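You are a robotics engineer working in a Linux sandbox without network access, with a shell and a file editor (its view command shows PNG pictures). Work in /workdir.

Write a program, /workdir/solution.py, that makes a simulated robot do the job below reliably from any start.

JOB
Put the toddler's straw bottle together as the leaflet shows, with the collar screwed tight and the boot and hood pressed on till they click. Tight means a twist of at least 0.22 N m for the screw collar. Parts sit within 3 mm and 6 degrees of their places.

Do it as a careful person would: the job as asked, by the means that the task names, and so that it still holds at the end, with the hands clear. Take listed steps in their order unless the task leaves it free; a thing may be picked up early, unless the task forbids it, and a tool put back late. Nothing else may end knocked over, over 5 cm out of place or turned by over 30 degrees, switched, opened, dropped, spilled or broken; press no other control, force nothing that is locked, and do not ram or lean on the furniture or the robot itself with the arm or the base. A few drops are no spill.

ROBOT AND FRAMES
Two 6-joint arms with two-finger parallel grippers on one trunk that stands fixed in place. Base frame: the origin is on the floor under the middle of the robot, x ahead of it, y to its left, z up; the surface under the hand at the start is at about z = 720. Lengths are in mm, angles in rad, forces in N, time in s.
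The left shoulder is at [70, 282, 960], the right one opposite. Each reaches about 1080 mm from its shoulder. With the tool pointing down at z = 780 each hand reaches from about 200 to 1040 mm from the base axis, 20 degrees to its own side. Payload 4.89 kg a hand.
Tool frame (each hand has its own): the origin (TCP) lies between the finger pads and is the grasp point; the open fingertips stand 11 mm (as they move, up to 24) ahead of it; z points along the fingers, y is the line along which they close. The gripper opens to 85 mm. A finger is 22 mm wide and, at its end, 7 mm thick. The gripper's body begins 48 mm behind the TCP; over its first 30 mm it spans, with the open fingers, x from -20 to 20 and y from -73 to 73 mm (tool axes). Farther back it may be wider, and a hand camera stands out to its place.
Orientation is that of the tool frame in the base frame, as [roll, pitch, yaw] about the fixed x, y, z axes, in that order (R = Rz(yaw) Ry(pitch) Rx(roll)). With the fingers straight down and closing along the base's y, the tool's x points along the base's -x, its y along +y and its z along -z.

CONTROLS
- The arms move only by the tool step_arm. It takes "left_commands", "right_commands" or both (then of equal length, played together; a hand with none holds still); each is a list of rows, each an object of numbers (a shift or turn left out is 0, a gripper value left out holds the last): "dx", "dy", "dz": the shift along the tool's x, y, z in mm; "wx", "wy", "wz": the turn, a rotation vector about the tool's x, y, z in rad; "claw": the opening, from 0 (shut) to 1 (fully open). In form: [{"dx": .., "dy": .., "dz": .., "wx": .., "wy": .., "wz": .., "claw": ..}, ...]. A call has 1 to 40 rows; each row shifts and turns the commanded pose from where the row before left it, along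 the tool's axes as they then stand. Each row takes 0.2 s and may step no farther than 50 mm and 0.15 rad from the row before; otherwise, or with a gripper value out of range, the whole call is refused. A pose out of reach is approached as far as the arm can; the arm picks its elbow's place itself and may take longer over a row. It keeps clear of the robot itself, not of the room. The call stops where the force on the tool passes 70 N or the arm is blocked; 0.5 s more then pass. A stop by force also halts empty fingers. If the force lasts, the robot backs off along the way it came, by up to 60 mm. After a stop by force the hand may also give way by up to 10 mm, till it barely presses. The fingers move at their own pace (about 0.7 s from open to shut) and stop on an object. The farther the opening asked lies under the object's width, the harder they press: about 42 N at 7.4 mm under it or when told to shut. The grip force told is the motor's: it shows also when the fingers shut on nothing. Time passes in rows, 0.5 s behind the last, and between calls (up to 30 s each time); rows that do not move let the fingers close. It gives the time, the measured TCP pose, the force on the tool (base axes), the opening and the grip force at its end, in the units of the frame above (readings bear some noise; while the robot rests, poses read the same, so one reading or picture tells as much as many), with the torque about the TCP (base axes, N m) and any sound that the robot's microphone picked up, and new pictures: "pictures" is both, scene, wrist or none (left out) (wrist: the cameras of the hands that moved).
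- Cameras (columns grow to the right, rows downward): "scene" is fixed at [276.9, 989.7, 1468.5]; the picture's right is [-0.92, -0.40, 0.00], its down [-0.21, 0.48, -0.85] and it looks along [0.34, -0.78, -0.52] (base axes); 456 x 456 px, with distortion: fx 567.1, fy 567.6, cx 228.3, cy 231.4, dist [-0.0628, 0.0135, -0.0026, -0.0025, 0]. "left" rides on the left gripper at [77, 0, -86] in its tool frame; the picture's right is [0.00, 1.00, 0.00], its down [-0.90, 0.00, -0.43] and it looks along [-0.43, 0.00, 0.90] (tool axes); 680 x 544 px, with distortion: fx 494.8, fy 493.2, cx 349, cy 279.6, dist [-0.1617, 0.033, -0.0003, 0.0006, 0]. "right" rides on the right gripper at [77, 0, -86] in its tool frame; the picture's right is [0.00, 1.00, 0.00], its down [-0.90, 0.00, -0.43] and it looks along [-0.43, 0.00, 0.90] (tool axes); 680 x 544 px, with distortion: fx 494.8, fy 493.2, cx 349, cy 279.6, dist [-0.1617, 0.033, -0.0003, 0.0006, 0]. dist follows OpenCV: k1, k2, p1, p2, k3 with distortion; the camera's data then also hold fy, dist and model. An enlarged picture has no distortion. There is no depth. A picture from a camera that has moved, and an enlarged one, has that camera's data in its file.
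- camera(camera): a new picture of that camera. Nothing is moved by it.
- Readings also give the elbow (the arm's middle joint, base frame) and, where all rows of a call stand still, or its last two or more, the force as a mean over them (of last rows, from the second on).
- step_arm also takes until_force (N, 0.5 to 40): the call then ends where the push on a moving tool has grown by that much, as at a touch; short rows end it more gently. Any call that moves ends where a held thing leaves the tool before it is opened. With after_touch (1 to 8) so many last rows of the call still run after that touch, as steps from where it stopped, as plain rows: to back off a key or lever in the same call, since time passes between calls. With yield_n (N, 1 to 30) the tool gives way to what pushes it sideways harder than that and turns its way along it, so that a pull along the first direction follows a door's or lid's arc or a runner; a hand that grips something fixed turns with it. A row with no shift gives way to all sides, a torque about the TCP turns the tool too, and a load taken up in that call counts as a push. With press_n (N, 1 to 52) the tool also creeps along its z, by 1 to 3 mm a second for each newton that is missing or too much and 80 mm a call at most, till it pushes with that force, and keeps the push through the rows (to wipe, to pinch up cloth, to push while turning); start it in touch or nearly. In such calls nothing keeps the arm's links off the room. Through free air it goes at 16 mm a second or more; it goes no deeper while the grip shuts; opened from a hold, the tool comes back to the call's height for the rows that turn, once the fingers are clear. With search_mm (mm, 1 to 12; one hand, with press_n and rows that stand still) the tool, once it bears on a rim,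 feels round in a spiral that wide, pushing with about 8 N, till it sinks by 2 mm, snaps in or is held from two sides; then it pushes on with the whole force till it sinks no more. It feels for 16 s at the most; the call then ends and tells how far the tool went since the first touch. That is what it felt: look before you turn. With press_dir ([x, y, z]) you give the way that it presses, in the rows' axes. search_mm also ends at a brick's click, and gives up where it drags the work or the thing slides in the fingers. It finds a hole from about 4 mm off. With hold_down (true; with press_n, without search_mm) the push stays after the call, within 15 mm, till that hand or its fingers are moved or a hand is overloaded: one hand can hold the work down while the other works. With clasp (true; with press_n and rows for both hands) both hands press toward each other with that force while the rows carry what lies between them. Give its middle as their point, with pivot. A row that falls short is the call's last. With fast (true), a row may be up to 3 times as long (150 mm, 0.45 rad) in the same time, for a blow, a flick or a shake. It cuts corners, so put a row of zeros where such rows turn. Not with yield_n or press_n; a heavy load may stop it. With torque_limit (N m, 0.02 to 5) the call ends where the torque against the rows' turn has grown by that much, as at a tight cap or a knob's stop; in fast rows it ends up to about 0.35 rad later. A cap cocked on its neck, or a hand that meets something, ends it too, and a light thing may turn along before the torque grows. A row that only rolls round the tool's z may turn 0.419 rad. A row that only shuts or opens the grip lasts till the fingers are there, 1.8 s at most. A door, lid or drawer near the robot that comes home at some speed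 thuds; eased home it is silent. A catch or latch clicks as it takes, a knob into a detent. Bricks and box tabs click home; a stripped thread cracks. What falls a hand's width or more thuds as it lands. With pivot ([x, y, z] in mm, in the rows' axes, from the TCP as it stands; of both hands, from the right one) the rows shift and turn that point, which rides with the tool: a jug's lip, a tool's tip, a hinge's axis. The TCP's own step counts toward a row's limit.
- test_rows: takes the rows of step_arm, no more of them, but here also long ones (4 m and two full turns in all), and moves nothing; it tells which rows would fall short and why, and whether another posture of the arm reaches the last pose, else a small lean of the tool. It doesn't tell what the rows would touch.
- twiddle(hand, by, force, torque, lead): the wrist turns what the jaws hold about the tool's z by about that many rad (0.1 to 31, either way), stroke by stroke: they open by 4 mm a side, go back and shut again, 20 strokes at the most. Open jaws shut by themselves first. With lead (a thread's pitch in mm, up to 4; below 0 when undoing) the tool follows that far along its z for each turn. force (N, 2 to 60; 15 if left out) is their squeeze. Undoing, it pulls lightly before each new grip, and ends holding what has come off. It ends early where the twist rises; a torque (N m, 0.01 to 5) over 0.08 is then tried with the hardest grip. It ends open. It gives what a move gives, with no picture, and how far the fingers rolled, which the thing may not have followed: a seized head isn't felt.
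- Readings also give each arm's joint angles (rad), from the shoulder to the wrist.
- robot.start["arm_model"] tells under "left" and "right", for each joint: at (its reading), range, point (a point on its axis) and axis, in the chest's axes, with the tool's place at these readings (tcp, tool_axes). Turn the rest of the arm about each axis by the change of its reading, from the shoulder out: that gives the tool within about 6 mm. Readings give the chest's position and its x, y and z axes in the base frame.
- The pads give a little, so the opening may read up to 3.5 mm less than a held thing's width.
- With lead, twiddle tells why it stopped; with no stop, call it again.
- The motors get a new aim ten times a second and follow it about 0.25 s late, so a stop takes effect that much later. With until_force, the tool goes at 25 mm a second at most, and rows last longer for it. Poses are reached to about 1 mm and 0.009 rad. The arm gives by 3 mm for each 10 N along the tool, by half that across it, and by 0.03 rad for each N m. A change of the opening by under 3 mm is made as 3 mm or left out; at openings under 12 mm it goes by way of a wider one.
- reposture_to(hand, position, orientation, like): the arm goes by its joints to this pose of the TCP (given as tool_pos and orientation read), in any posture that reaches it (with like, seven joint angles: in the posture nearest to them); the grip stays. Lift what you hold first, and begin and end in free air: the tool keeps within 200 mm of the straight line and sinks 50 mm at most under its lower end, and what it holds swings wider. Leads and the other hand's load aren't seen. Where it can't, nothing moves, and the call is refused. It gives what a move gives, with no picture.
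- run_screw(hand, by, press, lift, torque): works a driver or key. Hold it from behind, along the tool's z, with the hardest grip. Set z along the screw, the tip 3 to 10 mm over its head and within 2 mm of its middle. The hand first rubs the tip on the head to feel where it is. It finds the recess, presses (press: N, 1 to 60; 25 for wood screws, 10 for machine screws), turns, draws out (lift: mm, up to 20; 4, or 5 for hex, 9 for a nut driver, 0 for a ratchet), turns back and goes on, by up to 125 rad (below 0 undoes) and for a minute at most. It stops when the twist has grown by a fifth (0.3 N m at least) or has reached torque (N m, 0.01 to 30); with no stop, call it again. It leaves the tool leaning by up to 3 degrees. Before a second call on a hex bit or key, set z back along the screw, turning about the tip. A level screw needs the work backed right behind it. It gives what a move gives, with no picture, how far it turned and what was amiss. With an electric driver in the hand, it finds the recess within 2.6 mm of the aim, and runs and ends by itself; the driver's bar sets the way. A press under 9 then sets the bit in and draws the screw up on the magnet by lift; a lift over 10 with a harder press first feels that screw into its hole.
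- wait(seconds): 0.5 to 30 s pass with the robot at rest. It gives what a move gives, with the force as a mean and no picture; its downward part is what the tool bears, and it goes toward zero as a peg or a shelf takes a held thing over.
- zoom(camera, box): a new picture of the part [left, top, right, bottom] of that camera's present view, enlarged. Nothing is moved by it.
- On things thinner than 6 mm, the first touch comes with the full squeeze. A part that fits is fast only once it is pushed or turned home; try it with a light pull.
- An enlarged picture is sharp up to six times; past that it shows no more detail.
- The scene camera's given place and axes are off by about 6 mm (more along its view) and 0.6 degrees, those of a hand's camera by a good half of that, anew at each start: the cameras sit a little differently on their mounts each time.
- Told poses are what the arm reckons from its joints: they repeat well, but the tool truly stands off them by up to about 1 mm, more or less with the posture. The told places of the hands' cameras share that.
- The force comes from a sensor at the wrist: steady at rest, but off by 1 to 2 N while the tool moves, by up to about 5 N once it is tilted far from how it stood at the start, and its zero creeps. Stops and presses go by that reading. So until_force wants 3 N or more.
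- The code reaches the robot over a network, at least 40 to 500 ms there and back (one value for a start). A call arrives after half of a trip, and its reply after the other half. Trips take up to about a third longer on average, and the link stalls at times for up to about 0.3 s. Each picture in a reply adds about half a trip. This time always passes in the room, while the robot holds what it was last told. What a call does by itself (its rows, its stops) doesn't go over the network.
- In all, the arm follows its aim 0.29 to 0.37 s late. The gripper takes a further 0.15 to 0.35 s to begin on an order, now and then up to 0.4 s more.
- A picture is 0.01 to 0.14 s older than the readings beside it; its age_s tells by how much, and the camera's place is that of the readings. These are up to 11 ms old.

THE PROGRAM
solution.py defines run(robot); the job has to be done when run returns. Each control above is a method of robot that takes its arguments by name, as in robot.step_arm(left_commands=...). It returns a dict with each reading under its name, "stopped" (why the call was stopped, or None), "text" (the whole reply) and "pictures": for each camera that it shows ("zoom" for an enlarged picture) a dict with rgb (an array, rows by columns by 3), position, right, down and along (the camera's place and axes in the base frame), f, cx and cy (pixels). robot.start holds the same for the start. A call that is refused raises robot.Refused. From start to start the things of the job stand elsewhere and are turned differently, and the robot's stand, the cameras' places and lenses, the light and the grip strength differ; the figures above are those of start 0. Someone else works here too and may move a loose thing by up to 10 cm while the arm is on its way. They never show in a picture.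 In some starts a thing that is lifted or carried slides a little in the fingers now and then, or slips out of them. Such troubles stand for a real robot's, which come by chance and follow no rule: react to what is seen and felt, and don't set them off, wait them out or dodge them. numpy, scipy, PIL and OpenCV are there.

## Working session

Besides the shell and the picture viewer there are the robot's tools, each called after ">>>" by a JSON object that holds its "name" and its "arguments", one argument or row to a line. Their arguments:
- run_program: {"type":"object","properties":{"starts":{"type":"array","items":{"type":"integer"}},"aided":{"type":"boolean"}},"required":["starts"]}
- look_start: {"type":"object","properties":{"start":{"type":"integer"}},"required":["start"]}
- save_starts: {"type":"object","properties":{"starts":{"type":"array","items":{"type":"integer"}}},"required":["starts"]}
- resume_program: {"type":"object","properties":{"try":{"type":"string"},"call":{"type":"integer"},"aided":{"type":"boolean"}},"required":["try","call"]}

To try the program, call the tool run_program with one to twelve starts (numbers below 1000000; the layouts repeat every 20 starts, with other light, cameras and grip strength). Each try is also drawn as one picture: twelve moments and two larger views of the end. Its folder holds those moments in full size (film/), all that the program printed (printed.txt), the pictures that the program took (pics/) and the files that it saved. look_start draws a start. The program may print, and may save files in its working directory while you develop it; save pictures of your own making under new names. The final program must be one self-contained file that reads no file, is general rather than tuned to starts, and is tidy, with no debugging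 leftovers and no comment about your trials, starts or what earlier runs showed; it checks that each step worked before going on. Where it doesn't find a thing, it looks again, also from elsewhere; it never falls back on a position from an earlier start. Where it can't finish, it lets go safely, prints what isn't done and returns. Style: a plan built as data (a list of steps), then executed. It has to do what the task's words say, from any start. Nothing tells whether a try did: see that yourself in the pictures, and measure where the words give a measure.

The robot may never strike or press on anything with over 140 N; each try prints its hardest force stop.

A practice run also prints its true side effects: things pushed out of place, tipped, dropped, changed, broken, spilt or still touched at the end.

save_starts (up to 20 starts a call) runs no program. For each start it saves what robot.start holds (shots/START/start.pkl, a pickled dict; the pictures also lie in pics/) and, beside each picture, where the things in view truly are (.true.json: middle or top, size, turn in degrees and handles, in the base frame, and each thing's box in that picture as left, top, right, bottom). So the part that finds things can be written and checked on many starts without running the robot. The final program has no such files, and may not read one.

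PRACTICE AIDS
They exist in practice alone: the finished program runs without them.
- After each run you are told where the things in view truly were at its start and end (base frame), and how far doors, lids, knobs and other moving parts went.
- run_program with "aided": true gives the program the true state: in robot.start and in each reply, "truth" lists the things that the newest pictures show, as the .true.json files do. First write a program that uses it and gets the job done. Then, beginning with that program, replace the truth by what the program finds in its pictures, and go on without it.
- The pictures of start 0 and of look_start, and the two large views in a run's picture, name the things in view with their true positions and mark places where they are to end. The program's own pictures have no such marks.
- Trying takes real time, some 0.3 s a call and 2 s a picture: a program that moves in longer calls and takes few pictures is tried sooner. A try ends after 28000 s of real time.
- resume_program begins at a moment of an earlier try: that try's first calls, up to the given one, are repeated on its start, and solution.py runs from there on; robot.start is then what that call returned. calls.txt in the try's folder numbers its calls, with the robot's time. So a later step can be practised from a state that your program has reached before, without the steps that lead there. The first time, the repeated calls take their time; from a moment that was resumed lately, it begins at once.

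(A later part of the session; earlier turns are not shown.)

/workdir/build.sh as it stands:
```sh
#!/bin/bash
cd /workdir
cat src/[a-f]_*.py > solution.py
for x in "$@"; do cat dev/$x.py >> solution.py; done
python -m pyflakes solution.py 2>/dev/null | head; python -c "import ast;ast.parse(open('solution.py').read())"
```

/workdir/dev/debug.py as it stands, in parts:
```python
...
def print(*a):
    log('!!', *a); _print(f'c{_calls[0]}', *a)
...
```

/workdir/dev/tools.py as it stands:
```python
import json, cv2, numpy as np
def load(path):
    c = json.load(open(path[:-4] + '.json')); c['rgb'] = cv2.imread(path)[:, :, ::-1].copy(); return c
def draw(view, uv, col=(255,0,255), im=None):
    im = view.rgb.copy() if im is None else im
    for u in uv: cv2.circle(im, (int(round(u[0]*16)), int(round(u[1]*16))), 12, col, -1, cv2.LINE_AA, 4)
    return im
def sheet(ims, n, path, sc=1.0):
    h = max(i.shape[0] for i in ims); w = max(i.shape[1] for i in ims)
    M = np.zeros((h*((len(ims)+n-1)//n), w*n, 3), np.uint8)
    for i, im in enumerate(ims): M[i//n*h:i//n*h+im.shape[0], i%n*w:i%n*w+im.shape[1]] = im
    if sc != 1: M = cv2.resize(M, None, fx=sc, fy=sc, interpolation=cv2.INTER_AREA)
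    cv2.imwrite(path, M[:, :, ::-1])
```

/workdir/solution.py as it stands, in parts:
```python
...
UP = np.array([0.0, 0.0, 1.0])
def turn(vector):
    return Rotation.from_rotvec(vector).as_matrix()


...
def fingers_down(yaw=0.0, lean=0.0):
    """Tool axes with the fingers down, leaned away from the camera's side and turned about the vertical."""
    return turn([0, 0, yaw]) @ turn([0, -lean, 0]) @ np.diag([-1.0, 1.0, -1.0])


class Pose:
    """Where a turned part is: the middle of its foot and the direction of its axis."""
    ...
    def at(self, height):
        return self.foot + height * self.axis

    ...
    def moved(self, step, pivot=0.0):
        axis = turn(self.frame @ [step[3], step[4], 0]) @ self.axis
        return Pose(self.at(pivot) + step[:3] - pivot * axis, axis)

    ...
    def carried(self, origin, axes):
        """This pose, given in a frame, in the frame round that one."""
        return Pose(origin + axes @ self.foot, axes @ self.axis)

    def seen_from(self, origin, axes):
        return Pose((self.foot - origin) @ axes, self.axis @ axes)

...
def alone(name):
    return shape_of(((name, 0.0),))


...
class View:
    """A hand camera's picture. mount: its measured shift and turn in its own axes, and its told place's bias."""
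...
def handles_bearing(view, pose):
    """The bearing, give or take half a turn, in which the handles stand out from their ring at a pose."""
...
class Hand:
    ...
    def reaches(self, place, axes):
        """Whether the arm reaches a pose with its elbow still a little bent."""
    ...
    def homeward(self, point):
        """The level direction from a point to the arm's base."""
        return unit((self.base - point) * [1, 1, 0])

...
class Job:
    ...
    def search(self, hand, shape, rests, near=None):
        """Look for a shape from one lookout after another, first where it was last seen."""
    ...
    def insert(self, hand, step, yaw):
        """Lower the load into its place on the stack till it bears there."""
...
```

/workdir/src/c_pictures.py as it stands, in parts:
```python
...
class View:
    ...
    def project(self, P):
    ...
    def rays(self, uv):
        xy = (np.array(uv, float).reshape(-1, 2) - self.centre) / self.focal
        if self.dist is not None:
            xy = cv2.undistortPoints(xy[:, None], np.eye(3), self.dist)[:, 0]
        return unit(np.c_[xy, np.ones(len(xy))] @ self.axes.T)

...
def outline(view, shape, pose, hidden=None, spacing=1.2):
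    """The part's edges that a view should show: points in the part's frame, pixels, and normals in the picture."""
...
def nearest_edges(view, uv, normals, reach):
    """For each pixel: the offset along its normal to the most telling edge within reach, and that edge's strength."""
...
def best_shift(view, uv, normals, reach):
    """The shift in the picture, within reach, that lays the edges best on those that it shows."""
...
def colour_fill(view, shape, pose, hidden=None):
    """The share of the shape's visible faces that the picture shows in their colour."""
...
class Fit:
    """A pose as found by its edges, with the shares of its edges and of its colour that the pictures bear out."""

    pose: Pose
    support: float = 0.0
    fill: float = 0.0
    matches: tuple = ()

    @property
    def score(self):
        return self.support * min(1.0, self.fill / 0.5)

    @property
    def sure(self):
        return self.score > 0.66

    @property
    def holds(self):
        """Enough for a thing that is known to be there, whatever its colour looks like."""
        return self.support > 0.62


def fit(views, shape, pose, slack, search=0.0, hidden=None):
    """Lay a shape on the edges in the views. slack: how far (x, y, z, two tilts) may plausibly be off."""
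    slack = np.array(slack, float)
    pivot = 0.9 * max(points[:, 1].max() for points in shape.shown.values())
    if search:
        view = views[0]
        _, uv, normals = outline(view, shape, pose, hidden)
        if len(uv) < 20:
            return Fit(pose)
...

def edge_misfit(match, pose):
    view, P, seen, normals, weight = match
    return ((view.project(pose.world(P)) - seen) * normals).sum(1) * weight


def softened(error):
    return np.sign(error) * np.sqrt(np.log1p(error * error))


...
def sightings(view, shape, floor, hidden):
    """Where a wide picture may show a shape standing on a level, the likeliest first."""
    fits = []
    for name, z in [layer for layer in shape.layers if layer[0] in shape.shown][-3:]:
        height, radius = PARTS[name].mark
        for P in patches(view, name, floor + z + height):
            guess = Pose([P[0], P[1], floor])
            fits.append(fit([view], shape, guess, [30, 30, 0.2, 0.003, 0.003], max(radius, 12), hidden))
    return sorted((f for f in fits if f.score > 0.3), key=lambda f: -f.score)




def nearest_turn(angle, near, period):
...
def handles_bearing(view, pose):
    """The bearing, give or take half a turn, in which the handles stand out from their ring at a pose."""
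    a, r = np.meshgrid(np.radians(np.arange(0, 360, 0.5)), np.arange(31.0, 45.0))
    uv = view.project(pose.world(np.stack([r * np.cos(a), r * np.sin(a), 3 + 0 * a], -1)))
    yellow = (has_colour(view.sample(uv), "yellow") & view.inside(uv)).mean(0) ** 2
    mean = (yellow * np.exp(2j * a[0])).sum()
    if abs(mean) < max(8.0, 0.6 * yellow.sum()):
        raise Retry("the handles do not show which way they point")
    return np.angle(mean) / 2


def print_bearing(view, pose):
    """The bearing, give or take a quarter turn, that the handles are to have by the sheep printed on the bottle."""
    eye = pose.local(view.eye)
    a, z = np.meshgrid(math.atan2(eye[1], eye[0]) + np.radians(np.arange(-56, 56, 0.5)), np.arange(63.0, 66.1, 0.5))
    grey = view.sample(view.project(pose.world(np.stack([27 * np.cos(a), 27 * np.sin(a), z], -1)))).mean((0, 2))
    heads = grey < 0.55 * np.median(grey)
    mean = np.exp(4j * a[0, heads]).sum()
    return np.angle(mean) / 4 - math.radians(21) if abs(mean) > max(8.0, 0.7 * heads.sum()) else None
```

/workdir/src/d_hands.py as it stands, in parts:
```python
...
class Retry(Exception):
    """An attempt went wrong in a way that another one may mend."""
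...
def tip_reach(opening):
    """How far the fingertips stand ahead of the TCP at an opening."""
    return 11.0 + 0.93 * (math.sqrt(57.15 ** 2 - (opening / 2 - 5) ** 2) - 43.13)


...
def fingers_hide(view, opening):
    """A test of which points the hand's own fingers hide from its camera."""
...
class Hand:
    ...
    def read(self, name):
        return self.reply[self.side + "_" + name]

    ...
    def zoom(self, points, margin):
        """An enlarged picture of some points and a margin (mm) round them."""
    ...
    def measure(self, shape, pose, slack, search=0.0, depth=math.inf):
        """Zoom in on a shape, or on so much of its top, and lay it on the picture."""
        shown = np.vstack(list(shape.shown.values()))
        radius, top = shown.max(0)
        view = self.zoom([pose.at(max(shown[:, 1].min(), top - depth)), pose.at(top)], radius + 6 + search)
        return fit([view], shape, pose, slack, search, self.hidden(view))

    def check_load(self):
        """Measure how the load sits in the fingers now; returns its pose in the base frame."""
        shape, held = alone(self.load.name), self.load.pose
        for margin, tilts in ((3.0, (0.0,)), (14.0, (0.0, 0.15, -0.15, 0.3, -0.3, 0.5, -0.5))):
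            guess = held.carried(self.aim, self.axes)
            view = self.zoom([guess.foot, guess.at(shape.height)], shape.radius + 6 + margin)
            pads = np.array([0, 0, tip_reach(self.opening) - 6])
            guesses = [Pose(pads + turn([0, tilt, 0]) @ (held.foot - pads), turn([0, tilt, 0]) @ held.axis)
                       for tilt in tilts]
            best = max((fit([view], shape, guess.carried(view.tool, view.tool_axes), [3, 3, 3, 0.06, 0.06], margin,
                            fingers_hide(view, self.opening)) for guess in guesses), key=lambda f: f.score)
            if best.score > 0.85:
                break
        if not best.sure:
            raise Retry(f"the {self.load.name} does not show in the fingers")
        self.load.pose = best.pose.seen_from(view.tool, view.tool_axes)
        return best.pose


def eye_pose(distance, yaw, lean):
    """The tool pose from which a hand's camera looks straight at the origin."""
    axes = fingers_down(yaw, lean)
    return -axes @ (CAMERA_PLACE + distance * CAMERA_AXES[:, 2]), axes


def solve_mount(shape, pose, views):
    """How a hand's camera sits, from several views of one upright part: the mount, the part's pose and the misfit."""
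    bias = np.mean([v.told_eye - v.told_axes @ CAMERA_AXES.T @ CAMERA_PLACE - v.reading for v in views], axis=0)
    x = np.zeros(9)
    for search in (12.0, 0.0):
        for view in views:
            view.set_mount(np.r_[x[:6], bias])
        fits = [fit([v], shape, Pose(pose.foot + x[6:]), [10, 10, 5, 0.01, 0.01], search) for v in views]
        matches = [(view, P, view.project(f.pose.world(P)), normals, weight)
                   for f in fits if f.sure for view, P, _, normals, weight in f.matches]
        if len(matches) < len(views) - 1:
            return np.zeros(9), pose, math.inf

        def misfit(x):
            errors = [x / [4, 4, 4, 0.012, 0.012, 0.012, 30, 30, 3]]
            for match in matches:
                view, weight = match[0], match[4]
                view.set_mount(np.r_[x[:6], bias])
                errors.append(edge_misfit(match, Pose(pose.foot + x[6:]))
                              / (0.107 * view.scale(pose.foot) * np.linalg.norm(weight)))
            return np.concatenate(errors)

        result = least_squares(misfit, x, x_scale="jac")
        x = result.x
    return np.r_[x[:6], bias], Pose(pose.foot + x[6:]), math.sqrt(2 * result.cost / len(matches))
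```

View /tmp/m.png

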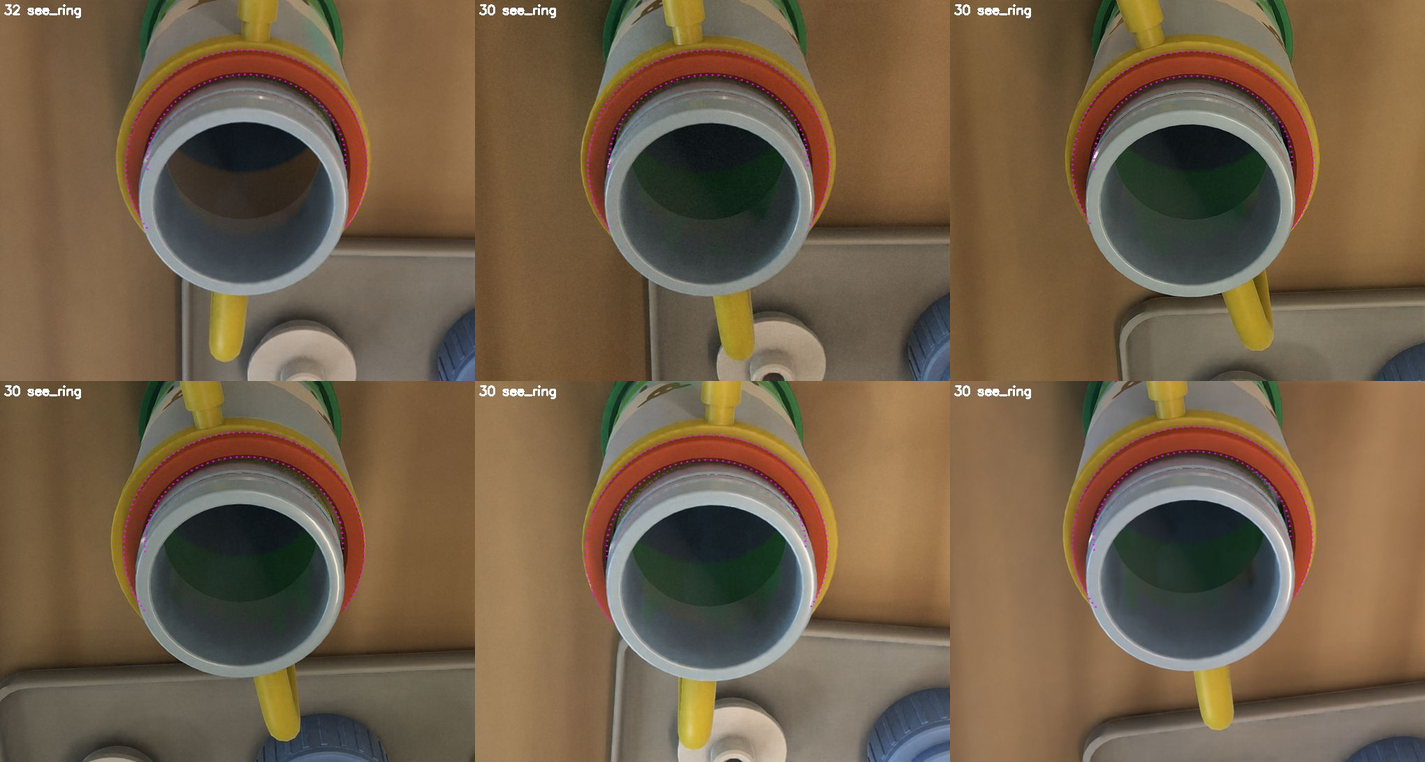

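```bash
cd /workdir && cp -r src /tmp/src_v1 && python - <<'E'
import re
p='src/c_pictures.py'; s=open(p).read()
s=s.replace('''    """A pose as found by its edges, with the shares of its edges and of its colour that the pictures bear out."""

    pose: Pose
    support: float = 0.0
    fill: float = 0.0
    matches: tuple = ()

    @property
    def score(self):
        return self.support * min(1.0, self.fill / 0.5)

    @property
    def sure(self):
        return self.score > 0.66
''','''    """A pose as found by its edges, with the shares of its edges, lowest edges and colour that the picture bears out."""

    pose: Pose
    support: float = 0.0
    footing: float = 0.0
    fill: float = 0.0
    match: tuple = ()

    @property
    def score(self):
        return self.support - 0.5 * max(0.0, 0.5 - self.fill)

    @property
    def sure(self):
        return self.score > 0.75
''')
a=s.index('def fit(views'); b=s.index('def edge_misfit')
s=s[:a]+'''def fit(view, shape, pose, slack, search=0.0, hidden=None):
    """Lay a shape on the edges in a view. slack: how far (x, y, z, two tilts) may plausibly be off."""
    slack = np.array(slack, float)
    pivot = 0.9 * max(points[:, 1].max() for points in shape.shown.values())
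    _, uv, normals = outline(view, shape, pose, hidden)
    if search and len(uv) >= 20:
        anchor = pose.at(pivot)
        ray = view.rays(view.project(anchor) + best_shift(view, uv, normals, search * view.scale(anchor)))[0]
        across = np.eye(3) - np.outer(ray, ray)
        weight = np.diag(0.01 / slack[:3] ** 2)
        pose = Pose(pose.foot + np.linalg.solve(across + weight, across @ (view.eye - anchor)), pose.axis)
    start, step = pose, np.zeros(5)
    for reach in (1.6, 1.0, 0.7, 0.5, 0.35, 0.35):
        P, uv, normals = outline(view, shape, pose, hidden)
        if len(P) < 20:
            return Fit(pose)
        scale = view.scale(pose.at(pivot))
        offset, strength = nearest_edges(view, uv, normals, max(reach * scale, 1.5))
        weight = np.sqrt(np.clip((strength - 1.0) / 8.0, 0, 1)) / max(0.3 * reach * scale, 0.5)
        match = (view, P, uv + normals * offset[:, None], normals, weight)
        step = least_squares(lambda x: np.r_[softened(edge_misfit(match, start.moved(x, pivot))), 3 * x / slack],
                             step, x_scale=[1, 1, 1, 0.02, 0.02], max_nfev=8, method="lm").x
        pose = start.moved(step, pivot)
    good = (strength > 2.0) & (np.abs(offset) < max(0.3 * scale, 0.8))
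    return Fit(pose, good.mean(), good[P[:, 2] < P[:, 2].min() + 0.3].mean(), colour_fill(view, shape, pose, hidden), match)


'''+s[b:]
s=s.replace("fit([view], shape, guess,","fit(view, shape, guess,").replace("if f.score > 0.3), key=lambda f: -f.score)\n\n\n\n","if f.score > 0.35), key=lambda f: -f.score)\n\n")
s=s.replace("np.arange(31.0, 45.0))","np.arange(30.0, 45.0))").replace(".mean(0) ** 2\n",".mean(0) ** 10\n").replace("math.radians(21)","math.radians(22.5)")
open(p,'w').write(s)

p='src/d_hands.py'; s=open(p).read()
s=s.replace("return fit([view], shape, pose, slack","return fit(view, shape, pose, slack")
a=s.index('    def check_load'); b=s.index('def eye_pose')
s=s[:a]+'''    def check_load(self):
        """Measure how the load sits in the fingers now; returns its pose in the base frame."""
        shape, guess = alone(self.load.name), self.load.pose.carried(self.aim, self.axes)
        for margin in (3.0, 14.0):
            view = self.zoom([guess.foot, guess.at(shape.height)], shape.radius + 6 + margin)
            found = fit_held(view, shape, self.load.pose, self.opening, margin)
            if found.sure:
                self.load.pose = found.pose.seen_from(view.tool, view.tool_axes)
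                return found.pose
        raise Retry(f"the {self.load.name} does not show in the fingers")


def fit_held(view, shape, held, opening, margin):
    """Lay a shape on a view of the fingers, where it may have slid by a margin or swung about the pads."""
    pads = np.array([0, 0, tip_reach(opening) - 6])
    pace = 3.0 / max(np.linalg.norm(held.foot - pads), 20.0)
    count = min(int(margin), int(0.55 / pace))
    best, best_worth = None, -math.inf
    for k in sorted(range(-count, count + 1), key=abs):
        swing = turn([0, k * pace, 0])
        guess = Pose(pads + swing @ (held.foot - pads), swing @ held.axis).carried(view.tool, view.tool_axes)
        found = fit(view, shape, guess, [3, 3, 3, 0.06, 0.06], margin, fingers_hide(view, opening))
        worth = found.support + 0.3 * found.footing - 0.03 * (k != 0)
        if worth > best_worth:
            best, best_worth = found, worth
    return best


'''+s[b:]
s=s.replace("fits = [fit([v], shape,","fits = [fit(v, shape,").replace('''                   for f in fits if f.sure for view, P, _, normals, weight in f.matches]''','''                   for f in fits if f.sure for view, P, _, normals, weight in [f.match]]''')
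open(p,'w').write(s)
E
./build.sh; cat > /tmp/a.py <<'E'
import sys,re,glob,time; sys.path.insert(0,'dev'); sys.path.insert(0,'.')
from tools import *
from solution import *
import pickle
np.set_printoptions(suppress=True, linewidth=220, precision=1)
def pics(run):
    # map call number -> picture
    calls=[l.split() for l in open(f'runs/{run}/calls.txt')]
    return calls, sorted(glob.glob(f'runs/{run}/pics/*.png'))
calls,P=pics('024_start12'); print([p.split('/')[-1] for p in P[55:70]]); print(calls[195:206])
E
python /tmp/a.py
```

```text
['210_zoom.png', '211_zoom.png', '219_zoom.png', '223_zoom.png', '230_zoom.png', '234_zoom.png', '237_zoom.png', '238_zoom.png', '239_zoom.png', '241_zoom.png', '242_zoom.png', '243_zoom.png', '245_zoom.png', '246_zoom.png', '251_zoom.png']
[['196', '282.1', 's', 'step_arm'], ['197', '282.4', 's', 'zoom'], ['198', '284.2', 's', 'step_arm'], ['199', '286.8', 's', 'step_arm'], ['200', '287.0', 's', 'zoom'], ['201', '288.2', 's', 'step_arm'], ['202', '290.7', 's', 'step_arm'], ['203', '290.9', 's', 'zoom'], ['204', '291.2', 's', 'zoom'], ['205', '291.9', 's', 'zoom'], ['206', '293.2', 's', 'step_arm']]
```

```bash
cd /workdir && cat >> dev/tools.py <<'E'
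import glob, pickle
def zoom_at(run, call):
    calls = [int(l.split()[0]) for l in open(f'/workdir/runs/{run}/calls.txt') if l.split()[-1] == 'zoom']
    P = sorted(glob.glob(f'/workdir/runs/{run}/pics/*zoom.png'), key=lambda p: int(p.split('/')[-1].split('_')[0]))
    k = max(i for i, c in enumerate(calls) if c <= call)
    return load(P[k])
def mounts(run):
    return pickle.load(open(sorted(glob.glob(f'/workdir/runs/{run}/state_*.pkl'))[-1], 'rb'))['mounts']
E
cat > /tmp/a.py <<'E'
import sys,re,glob,time; sys.path.insert(0,'dev'); sys.path.insert(0,'.')
from tools import *
from solution import *
np.set_printoptions(suppress=True, linewidth=220, precision=1)
OP=dict(bottle=41,handles=54.7,ring=4.2,disc=16,straw=12,spout=23.6,collar=52,hood=47)
for run in ['024_start12','024_start13']:
    M=mounts(run); w=0
    for l in open(f'runs/{run}/log.txt'):
        m=re.match(r'\s+c\d+ t.* w([\d.]+) ',l)
        if m: w=float(m[1])
        m=re.match(r'\s+#(\d+) c(\d+) held (\S+) .*in tool \[(.*?)\] \[(.*?)\]',l)
        if not m: continue
        n=m[3]; v=View(zoom_at(run,int(m[2])),M['left' if n in('bottle','handles','ring') else 'right'])
        ax=np.array(m[5].split(),float)/1000; held=Pose(np.array(m[4].split(),float),[*ax,-1])
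        if n=='straw' and int(m[1])>50 and run[-2:]=='12': continue
        out=[]
        for margin in (3.,14.):
            t=time.time(); f=fit_held(v,alone(n),held,w,margin); p=f.pose.seen_from(v.tool,v.tool_axes)
            out.append(f'{p.foot}{p.axis[:2]*1000} {f.support:.2f} {f.footing:.2f} {time.time()-t:.1f}s')
        print(m[1],n,held.foot,'->',*out)
for f in sorted(glob.glob('runs/02[34]*/log.txt')):
    run=f.split('/')[1]; s=int(run.split('start')[1]); T={t['name']:t for t in json.load(open(f'shots/{s}/pics/000_scene.true.json'))['things']}
    m=re.search(r'#\d+ c(\d+) meas handles \[(.*?)\].*\n  handles bearing',open(f).read()); v=View(zoom_at(run,int(m[1])+1),mounts(run)['left'])
    print(s,T['handle ring']['yaw'],round(math.degrees(handles_bearing(v,Pose(np.array(m[2].split(),float)))),1),end=' | ')
E
python /tmp/a.py
```

```text
11 bottle [  0.3  -0.5 127.6] -> [  0.3  -0.5 127.6][0.5 3.9] 0.93 1.00 0.7s [  0.3  -0.5 127.6][0.5 3.9] 0.93 1.00 2.5s
13 bottle [  0.4  -0.5 127.6] -> [  0.4  -0.5 127.6][-0.6  4.6] 0.90 1.00 0.7s [  0.4  -0.5 127.6][-0.6  4.6] 0.90 1.00 2.4s
20 handles [ 0.6 -0.  18.8] -> [ 0.6 -0.  18.8][-6.  -1.9] 0.98 0.93 0.5s [ 0.6 -0.  18.8][-6.  -1.9] 0.98 0.93 0.4s
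22 handles [ 0.6 -0.  18.8] -> [ 0.6 -0.  18.8][-7.6 -1.9] 0.99 0.93 0.5s [ 0.6 -0.  18.8][-7.6 -1.9] 0.99 0.93 0.4s
26 ring [  0.2 -21.6  23.9] -> [  0.2 -21.6  23.9][-3.6  0.2] 1.00 1.00 0.4s [  0.2 -21.6  23.9][-3.6  0.2] 1.00 1.00 0.4s
28 ring [  0.2 -21.6  23.9] -> [  0.3 -21.6  23.9][-3.3  0.2] 1.00 1.00 0.4s [  0.3 -21.6  23.9][-3.3  0.2] 1.00 1.00 0.4s
32 disc [-0.2 -0.2 40.8] -> [-0.2 -0.3 40.8][ 1.2 13.7] 0.95 1.00 0.4s [-0.2 -0.3 40.8][ 1.2 13.7] 0.95 1.00 0.5s
34 disc [-0.1 -0.1 40.7] -> [-0.1 -0.1 40.7][-1.3  7. ] 0.94 1.00 0.4s [-0.1 -0.1 40.7][-1.3  7. ] 0.94 1.00 0.5s
38 straw [  0.1  -1.2 154.6] -> [  0.1  -1.2 154.5][2.5 9.2] 1.00 1.00 0.4s [  0.1  -1.2 154.5][2.5 9.2] 1.00 1.00 1.5s
40 straw [-13.9  -0.8 152.7] -> [-13.4  -0.8 152.6][109.5   5.2] 0.89 0.89 0.5s [ -7.4  -1.  155.1][51.5  7.2] 0.92 1.00 1.6s
42 straw [ -8.2  -1.  153.6] -> [ -0.4  -1.  155.8][-1.1  8. ] 0.97 1.00 0.5s [ -0.4  -1.  155.8][-1.1  8. ] 0.97 1.00 1.6s
44 straw [ -7.1  -0.9 153.9] -> [  0.1  -1.  155.6][-4.2  7.7] 0.98 1.00 0.5s [  0.1  -1.  155.6][-4.2  7.7] 0.98 1.00 1.6s
46 straw [ -6.7  -1.  155.2] -> [ -0.   -1.1 155.9][-4.7  8.2] 0.97 1.00 0.5s [  0.   -1.1 155.9][-4.8  8.2] 0.97 1.00 1.7s
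48 straw [ -4.   -1.1 155.8] -> [  1.   -1.2 156.2][-14.4   8.7] 0.96 1.00 0.5s [  1.   -1.2 156.2][-14.4   8.7] 0.96 1.00 1.7s
50 straw [ -3.8  -1.1 156. ] -> [  1.2  -1.3 155.9][-14.6  10. ] 0.96 0.89 0.5s [  1.2  -1.3 155.9][-14.6  10. ] 0.96 0.89 1.8s
80 spout [-0.1  0.  29.7] -> [-0.1  0.  29.9][-18.8   2.8] 0.98 1.00 0.5s [-0.1  0.  29.9][-18.8   2.8] 0.98 1.00 0.4s
82 spout [-0.  -0.  29.7] -> [-0.  -0.  29.7][-12.4   3.8] 0.99 1.00 0.4s [-0.  -0.  29.7][-12.4   3.8] 0.99 1.00 0.4s
86 collar [-0.4 -0.1 27.9] -> [-0.4 -0.1 27.9][-2.7  3.9] 0.91 0.80 0.6s [-0.4 -0.1 27.9][-2.7  3.9] 0.91 0.80 0.4s
88 collar [-0.4 -0.  27.9] -> [-0.4 -0.  27.9][0.3 2.7] 0.92 0.80 0.6s [-0.4 -0.  27.9][0.2 2.7] 0.91 0.77 0.5s
11 bottle [  0.    0.4 127.5] -> [  0.    0.4 127.5][ 0.1 -3. ] 0.88 1.00 0.7s [  0.    0.4 127.5][ 0.1 -3. ] 0.88 1.00 2.2s
13 bottle [  0.1   0.4 127.6] -> [  0.1   0.4 127.6][-1.3 -2.8] 0.92 1.00 0.7s [  0.1   0.4 127.6][-1.3 -2.8] 0.92 1.00 2.3s
20 handles [ 0.1  0.1 19.2] -> [ 0.2  0.1 19.2][-4.1  1.2] 0.98 0.93 0.5s [ 0.2  0.1 19.2][-4.1  1.2] 0.98 0.93 0.4s
22 handles [ 0.1  0.1 19.1] -> [ 0.1  0.1 19.2][-5.6  1.5] 0.98 0.93 0.5s [ 0.1  0.1 19.2][-5.6  1.5] 0.98 0.93 0.4s
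26 ring [  0.5 -21.8  23.7] -> [  0.5 -21.8  23.7][1.1 6.9] 1.00 1.00 0.4s [  0.5 -21.8  23.7][1.1 6.9] 1.00 1.00 0.4s
28 ring [  0.5 -21.8  23.7] -> [  0.5 -21.8  23.7][-0.9  7.4] 1.00 1.00 0.4s [  0.5 -21.8  23.7][-0.9  7.4] 1.00 1.00 0.4s
32 disc [-0.3 -0.3 39.2] -> [-0.3 -0.3 39.2][-2.6  3.6] 0.92 1.00 0.4s [-0.3 -0.3 39.2][-2.6  3.6] 0.92 1.00 0.4s
34 disc [-0.2 -0.2 39.1] -> [-0.2 -0.2 39.1][-5.5  1.1] 0.92 1.00 0.4s [-0.2 -0.2 39.1][-5.5  1.1] 0.92 1.00 0.4s
38 straw [ -0.7   0.3 154.5] -> [ -0.7   0.3 154.5][ 3.  -3.3] 0.99 1.00 0.5s [ -0.7   0.3 154.5][ 3.  -3.3] 0.99 1.00 1.6s
40 straw [ -0.9   0.2 155.1] -> [ -0.9   0.2 155.3][ 0.7 -2.7] 0.99 1.00 0.4s [ -0.9   0.2 155.3][ 0.7 -2.7] 0.99 1.00 1.6s
44 spout [-0.3 -0.2 29.7] -> [-0.4 -0.3 30. ][-20.4   1.5] 0.97 0.97 0.4s [-0.4 -0.3 30. ][-20.4   1.5] 0.97 0.97 0.4s
46 spout [-0.3 -0.1 29.8] -> [-0.3 -0.1 29.8][-18.   -1.5] 1.00 1.00 0.4s [-0.3 -0.1 29.8][-18.   -1.5] 1.00 1.00 0.4s
50 collar [ 0.3 -0.3 27.8] -> [ 0.3 -0.3 27.8][-1.7  1.1] 0.89 0.80 0.6s [ 0.3 -0.3 27.8][-1.7  1.1] 0.89 0.80 0.5s
52 collar [ 0.2 -0.3 27.8] -> [ 0.2 -0.3 27.8][-0.3  1.8] 0.91 0.81 0.6s [ 0.2 -0.3 27.8][-0.3  1.8] 0.91 0.81 0.5s
64 hood [-0.4 -0.3 33.2] -> [-0.4 -0.3 33.2][8.4 1.1] 0.97 1.00 0.4s [-0.4 -0.3 33.2][8.4 1.1] 0.97 1.00 0.3s
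66 hood [-0.3 -0.2 32.9] -> [-0.3 -0.3 32.8][17.6 -0.1] 0.96 1.00 0.5s [-0.3 -0.3 32.8][17.6 -0.1] 0.96 1.00 0.4s
6 -86.0 -84.9 | 7 -79.0 -79.5 | 9 -85.0 -84.8 | 11 -85.0 -84.1 | 12 -77.0 -77.1 | 13 -82.0 -82.7 | 14 -89.0 -88.2 | 15 -85.0 -84.3 | 16 -85.0 -84.7 | 
```

```bash
cd /workdir && python - <<'E'
p='src/c_pictures.py'; s=open(p).read()
s=s.replace('''    return Fit(pose, good.mean(), good[P[:, 2] < P[:, 2].min() + 0.3].mean(), colour_fill(view, shape, pose, hidden), match)
''','''    footing = (good * np.minimum(strength / 12.0, 1.0))[P[:, 2] < P[:, 2].min() + 0.3]
    return Fit(pose, good.mean(), footing.mean(), colour_fill(view, shape, pose, hidden), match)
''')
open(p,'w').write(s)
E
./build.sh; cat > /tmp/a.py <<'E'
import sys,re,glob,time; sys.path.insert(0,'dev'); sys.path.insert(0,'.')
from tools import *
from solution import *
np.set_printoptions(suppress=True, linewidth=220, precision=1)
for f in sorted(glob.glob('runs/02[34]*/log.txt')):
    run=f.split('/')[1]; M=mounts(run)
    for l in open(f):
        m=re.match(r'\s+#(\d+) c(\d+) held (straw) .*in tool \[(.*?)\] \[(.*?)\]',l)
        if not m or int(m[1])>54: continue
        v=View(zoom_at(run,int(m[2])),M['right']); out=[]
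        for tilt,margin in ((0,3.),(0.05,3.),(-0.05,3.),(0.15,3.),(0.15,14.)):
            pads=np.array([0,0,18.]); held=Pose(pads+turn([0,tilt,0])@[0,0,137.],turn([0,tilt,0])@-UP)
            f=fit_held(v,alone('straw'),held,12,margin); p=f.pose.seen_from(v.tool,v.tool_axes)
            out.append(f'| {p.foot[0]:5.1f} {f.support:.2f} {f.footing:.2f}')
        print(run[4:],m[1],*out)
E
python /tmp/a.py
```

```text
start6 40 |  -1.5 1.00 0.94 |   3.0 0.99 1.00 |  -1.5 1.00 0.92 |   6.6 0.94 0.69 |   3.0 0.99 1.00
start6 42 |  -1.7 0.99 1.00 |   0.9 0.99 1.00 |   0.9 0.99 1.00 |   7.8 0.94 0.79 |   0.9 0.99 1.00
start7 43 |   0.3 0.99 0.97 |   4.3 0.98 1.00 |   0.3 0.99 0.97 |   7.9 0.93 0.55 |   0.3 0.99 0.97
start7 45 |   0.2 0.99 0.98 |   4.0 0.99 1.00 |   0.2 0.99 0.98 |  11.0 0.86 0.76 |   4.0 0.99 1.00
start9 47 |  -0.8 1.00 0.94 |   2.8 1.00 1.00 |   2.8 1.00 1.00 |   6.5 0.95 0.46 |   2.8 1.00 1.00
start9 49 |  -1.1 1.00 0.96 |  -1.1 1.00 0.97 |  -1.1 1.00 0.97 |   7.9 0.92 0.61 |  -1.1 1.00 0.97
start11 38 |   0.5 0.98 1.00 |   0.5 0.98 1.00 |   0.5 0.98 1.00 |   7.5 0.90 0.43 |   0.5 0.98 1.00
start11 40 |   0.3 0.98 0.93 |   0.3 0.98 0.94 |   0.3 0.98 0.93 |  10.0 0.90 0.58 |   0.3 0.98 0.94
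start12 38 |   0.1 1.00 0.95 |   4.4 0.99 1.00 |   4.4 0.99 1.00 |   8.4 0.93 0.45 |   4.4 0.99 1.00
start12 40 |  -0.4 0.93 0.86 |   4.1 0.88 1.00 |  -0.4 0.93 0.86 |   8.1 0.80 0.97 |  -0.4 0.93 0.86
start12 42 |  -0.5 0.97 1.00 |  -0.5 0.97 1.00 |  -0.5 0.97 1.00 |   7.4 0.89 1.00 |  -0.5 0.97 1.00
start12 44 |   0.1 0.98 0.86 |   0.1 0.98 0.86 |   2.5 0.98 0.90 |   2.7 0.96 0.90 |   0.1 0.98 0.87
start12 46 |   1.8 0.95 0.72 |   1.8 0.96 0.73 |   1.8 0.96 0.72 |  17.4 0.69 0.78 |   0.0 0.97 0.70
start12 48 |   0.3 0.96 1.00 |   0.3 0.95 1.00 |   0.3 0.95 1.00 |   5.4 0.78 0.76 |   0.3 0.95 1.00
start12 50 |   1.2 0.96 0.89 |   1.2 0.96 0.89 |   1.2 0.96 0.89 |   8.6 0.82 0.79 |   1.2 0.95 0.78
start12 53 |   1.7 0.99 1.00 |   1.6 0.99 1.00 |   1.7 0.99 1.00 |   8.2 0.91 0.80 |   1.6 0.99 1.00
start13 38 |   3.6 0.98 1.00 |   3.6 0.98 1.00 |   3.6 0.98 1.00 |   7.2 0.93 0.52 |   3.6 0.98 1.00
start13 40 |  -0.9 0.99 0.96 |  -0.9 0.99 0.97 |  -0.9 0.99 0.97 |  10.1 0.91 0.80 |  -0.9 0.99 0.97
start14 41 |  -0.9 0.96 0.94 |   3.3 0.96 1.00 |   3.3 0.96 1.00 |   7.0 0.91 0.58 |   3.3 0.96 1.00
start14 43 |  -1.2 0.99 0.96 |   2.3 0.99 1.00 |  -1.2 0.99 0.99 |  10.6 0.83 0.80 |   2.3 0.99 1.00
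start15 41 |  -0.5 1.00 0.90 |   3.9 0.99 1.00 |  -0.5 1.00 0.90 |   7.6 0.93 0.56 |   3.9 0.99 1.00
start16 41 |  -0.2 1.00 0.90 |   3.9 0.98 1.00 |  -0.2 1.00 0.90 |   7.7 0.94 0.56 |   3.9 0.98 1.00
start16 43 |  -0.4 0.99 0.94 |  -0.4 0.99 0.94 |  -0.4 0.99 0.94 |  11.6 0.84 0.70 |  -0.4 0.99 0.95
```

```bash
cd /workdir && cat > /tmp/a.py <<'E'
import sys; sys.path.insert(0,'dev'); sys.path.insert(0,'.')
from tools import *
from solution import *
class H(Hand):
    def __init__(s,y): s.base=np.array([60.,y,960])
R=H(-420)
for s in range(40):
    T={t['name']:t for t in json.load(open(f'shots/{s}/pics/000_scene.true.json'))['things']}
    b=np.array(T['bottle boot']['centre'][:2]+[720.]); m=max([d for d in range(-150,300,5) if R.reaches(b+[0,0,315]-d*R.homeward(b),fingers_down())])
    print(s,b[:2],'margin',m,'yaw',T['toddler bottle']['yaw'],end=' |\n' if s%3==2 else ' | ')
E
python /tmp/a.py
```

```text
0 [654.  79.] margin 75 yaw -85.0 | 1 [679.  22.] margin 90 yaw -85.0 | 2 [658.  25.] margin 105 yaw -83.0 |
3 [696.   2.] margin 85 yaw -84.0 | 4 [613. 139.] margin 65 yaw -92.0 | 5 [694.  55.] margin 60 yaw -94.0 |
6 [644.  69.] margin 90 yaw -86.0 | 7 [730. 126.] margin -15 yaw -79.0 | 8 [740. -37.] margin 70 yaw -85.0 |
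9 [743. 102.] margin -10 yaw -85.0 | 10 [687.   3.] margin 95 yaw -86.0 | 11 [643. -21.] margin 145 yaw -85.0 |
12 [597.  79.] margin 115 yaw -77.0 | 13 [704. -21.] margin 95 yaw -82.0 | 14 [658. -21.] margin 130 yaw -89.0 |
15 [743.  33.] margin 30 yaw -85.0 | 16 [654.  14.] margin 115 yaw -85.0 | 17 [727.  10.] margin 55 yaw -89.0 |
18 [649.  68.] margin 85 yaw -88.0 | 19 [607.  87.] margin 105 yaw -83.0 | 20 [654.  79.] margin 75 yaw -85.0 |
21 [679.  22.] margin 90 yaw -85.0 | 22 [658.  25.] margin 105 yaw -83.0 | 23 [696.   2.] margin 85 yaw -84.0 |
24 [613. 139.] margin 65 yaw -92.0 | 25 [694.  55.] margin 60 yaw -94.0 | 26 [644.  69.] margin 90 yaw -86.0 |
27 [730. 126.] margin -15 yaw -79.0 | 28 [740. -37.] margin 70 yaw -85.0 | 29 [743. 102.] margin -10 yaw -85.0 |
30 [687.   3.] margin 95 yaw -86.0 | 31 [643. -21.] margin 145 yaw -85.0 | 32 [597.  79.] margin 115 yaw -77.0 |
33 [704. -21.] margin 95 yaw -82.0 | 34 [658. -21.] margin 130 yaw -89.0 | 35 [743.  33.] margin 30 yaw -85.0 |
36 [654.  14.] margin 115 yaw -85.0 | 37 [727.  10.] margin 55 yaw -89.0 | 38 [649.  68.] margin 85 yaw -88.0 |
39 [607.  87.] margin 105 yaw -83.0 | 
```

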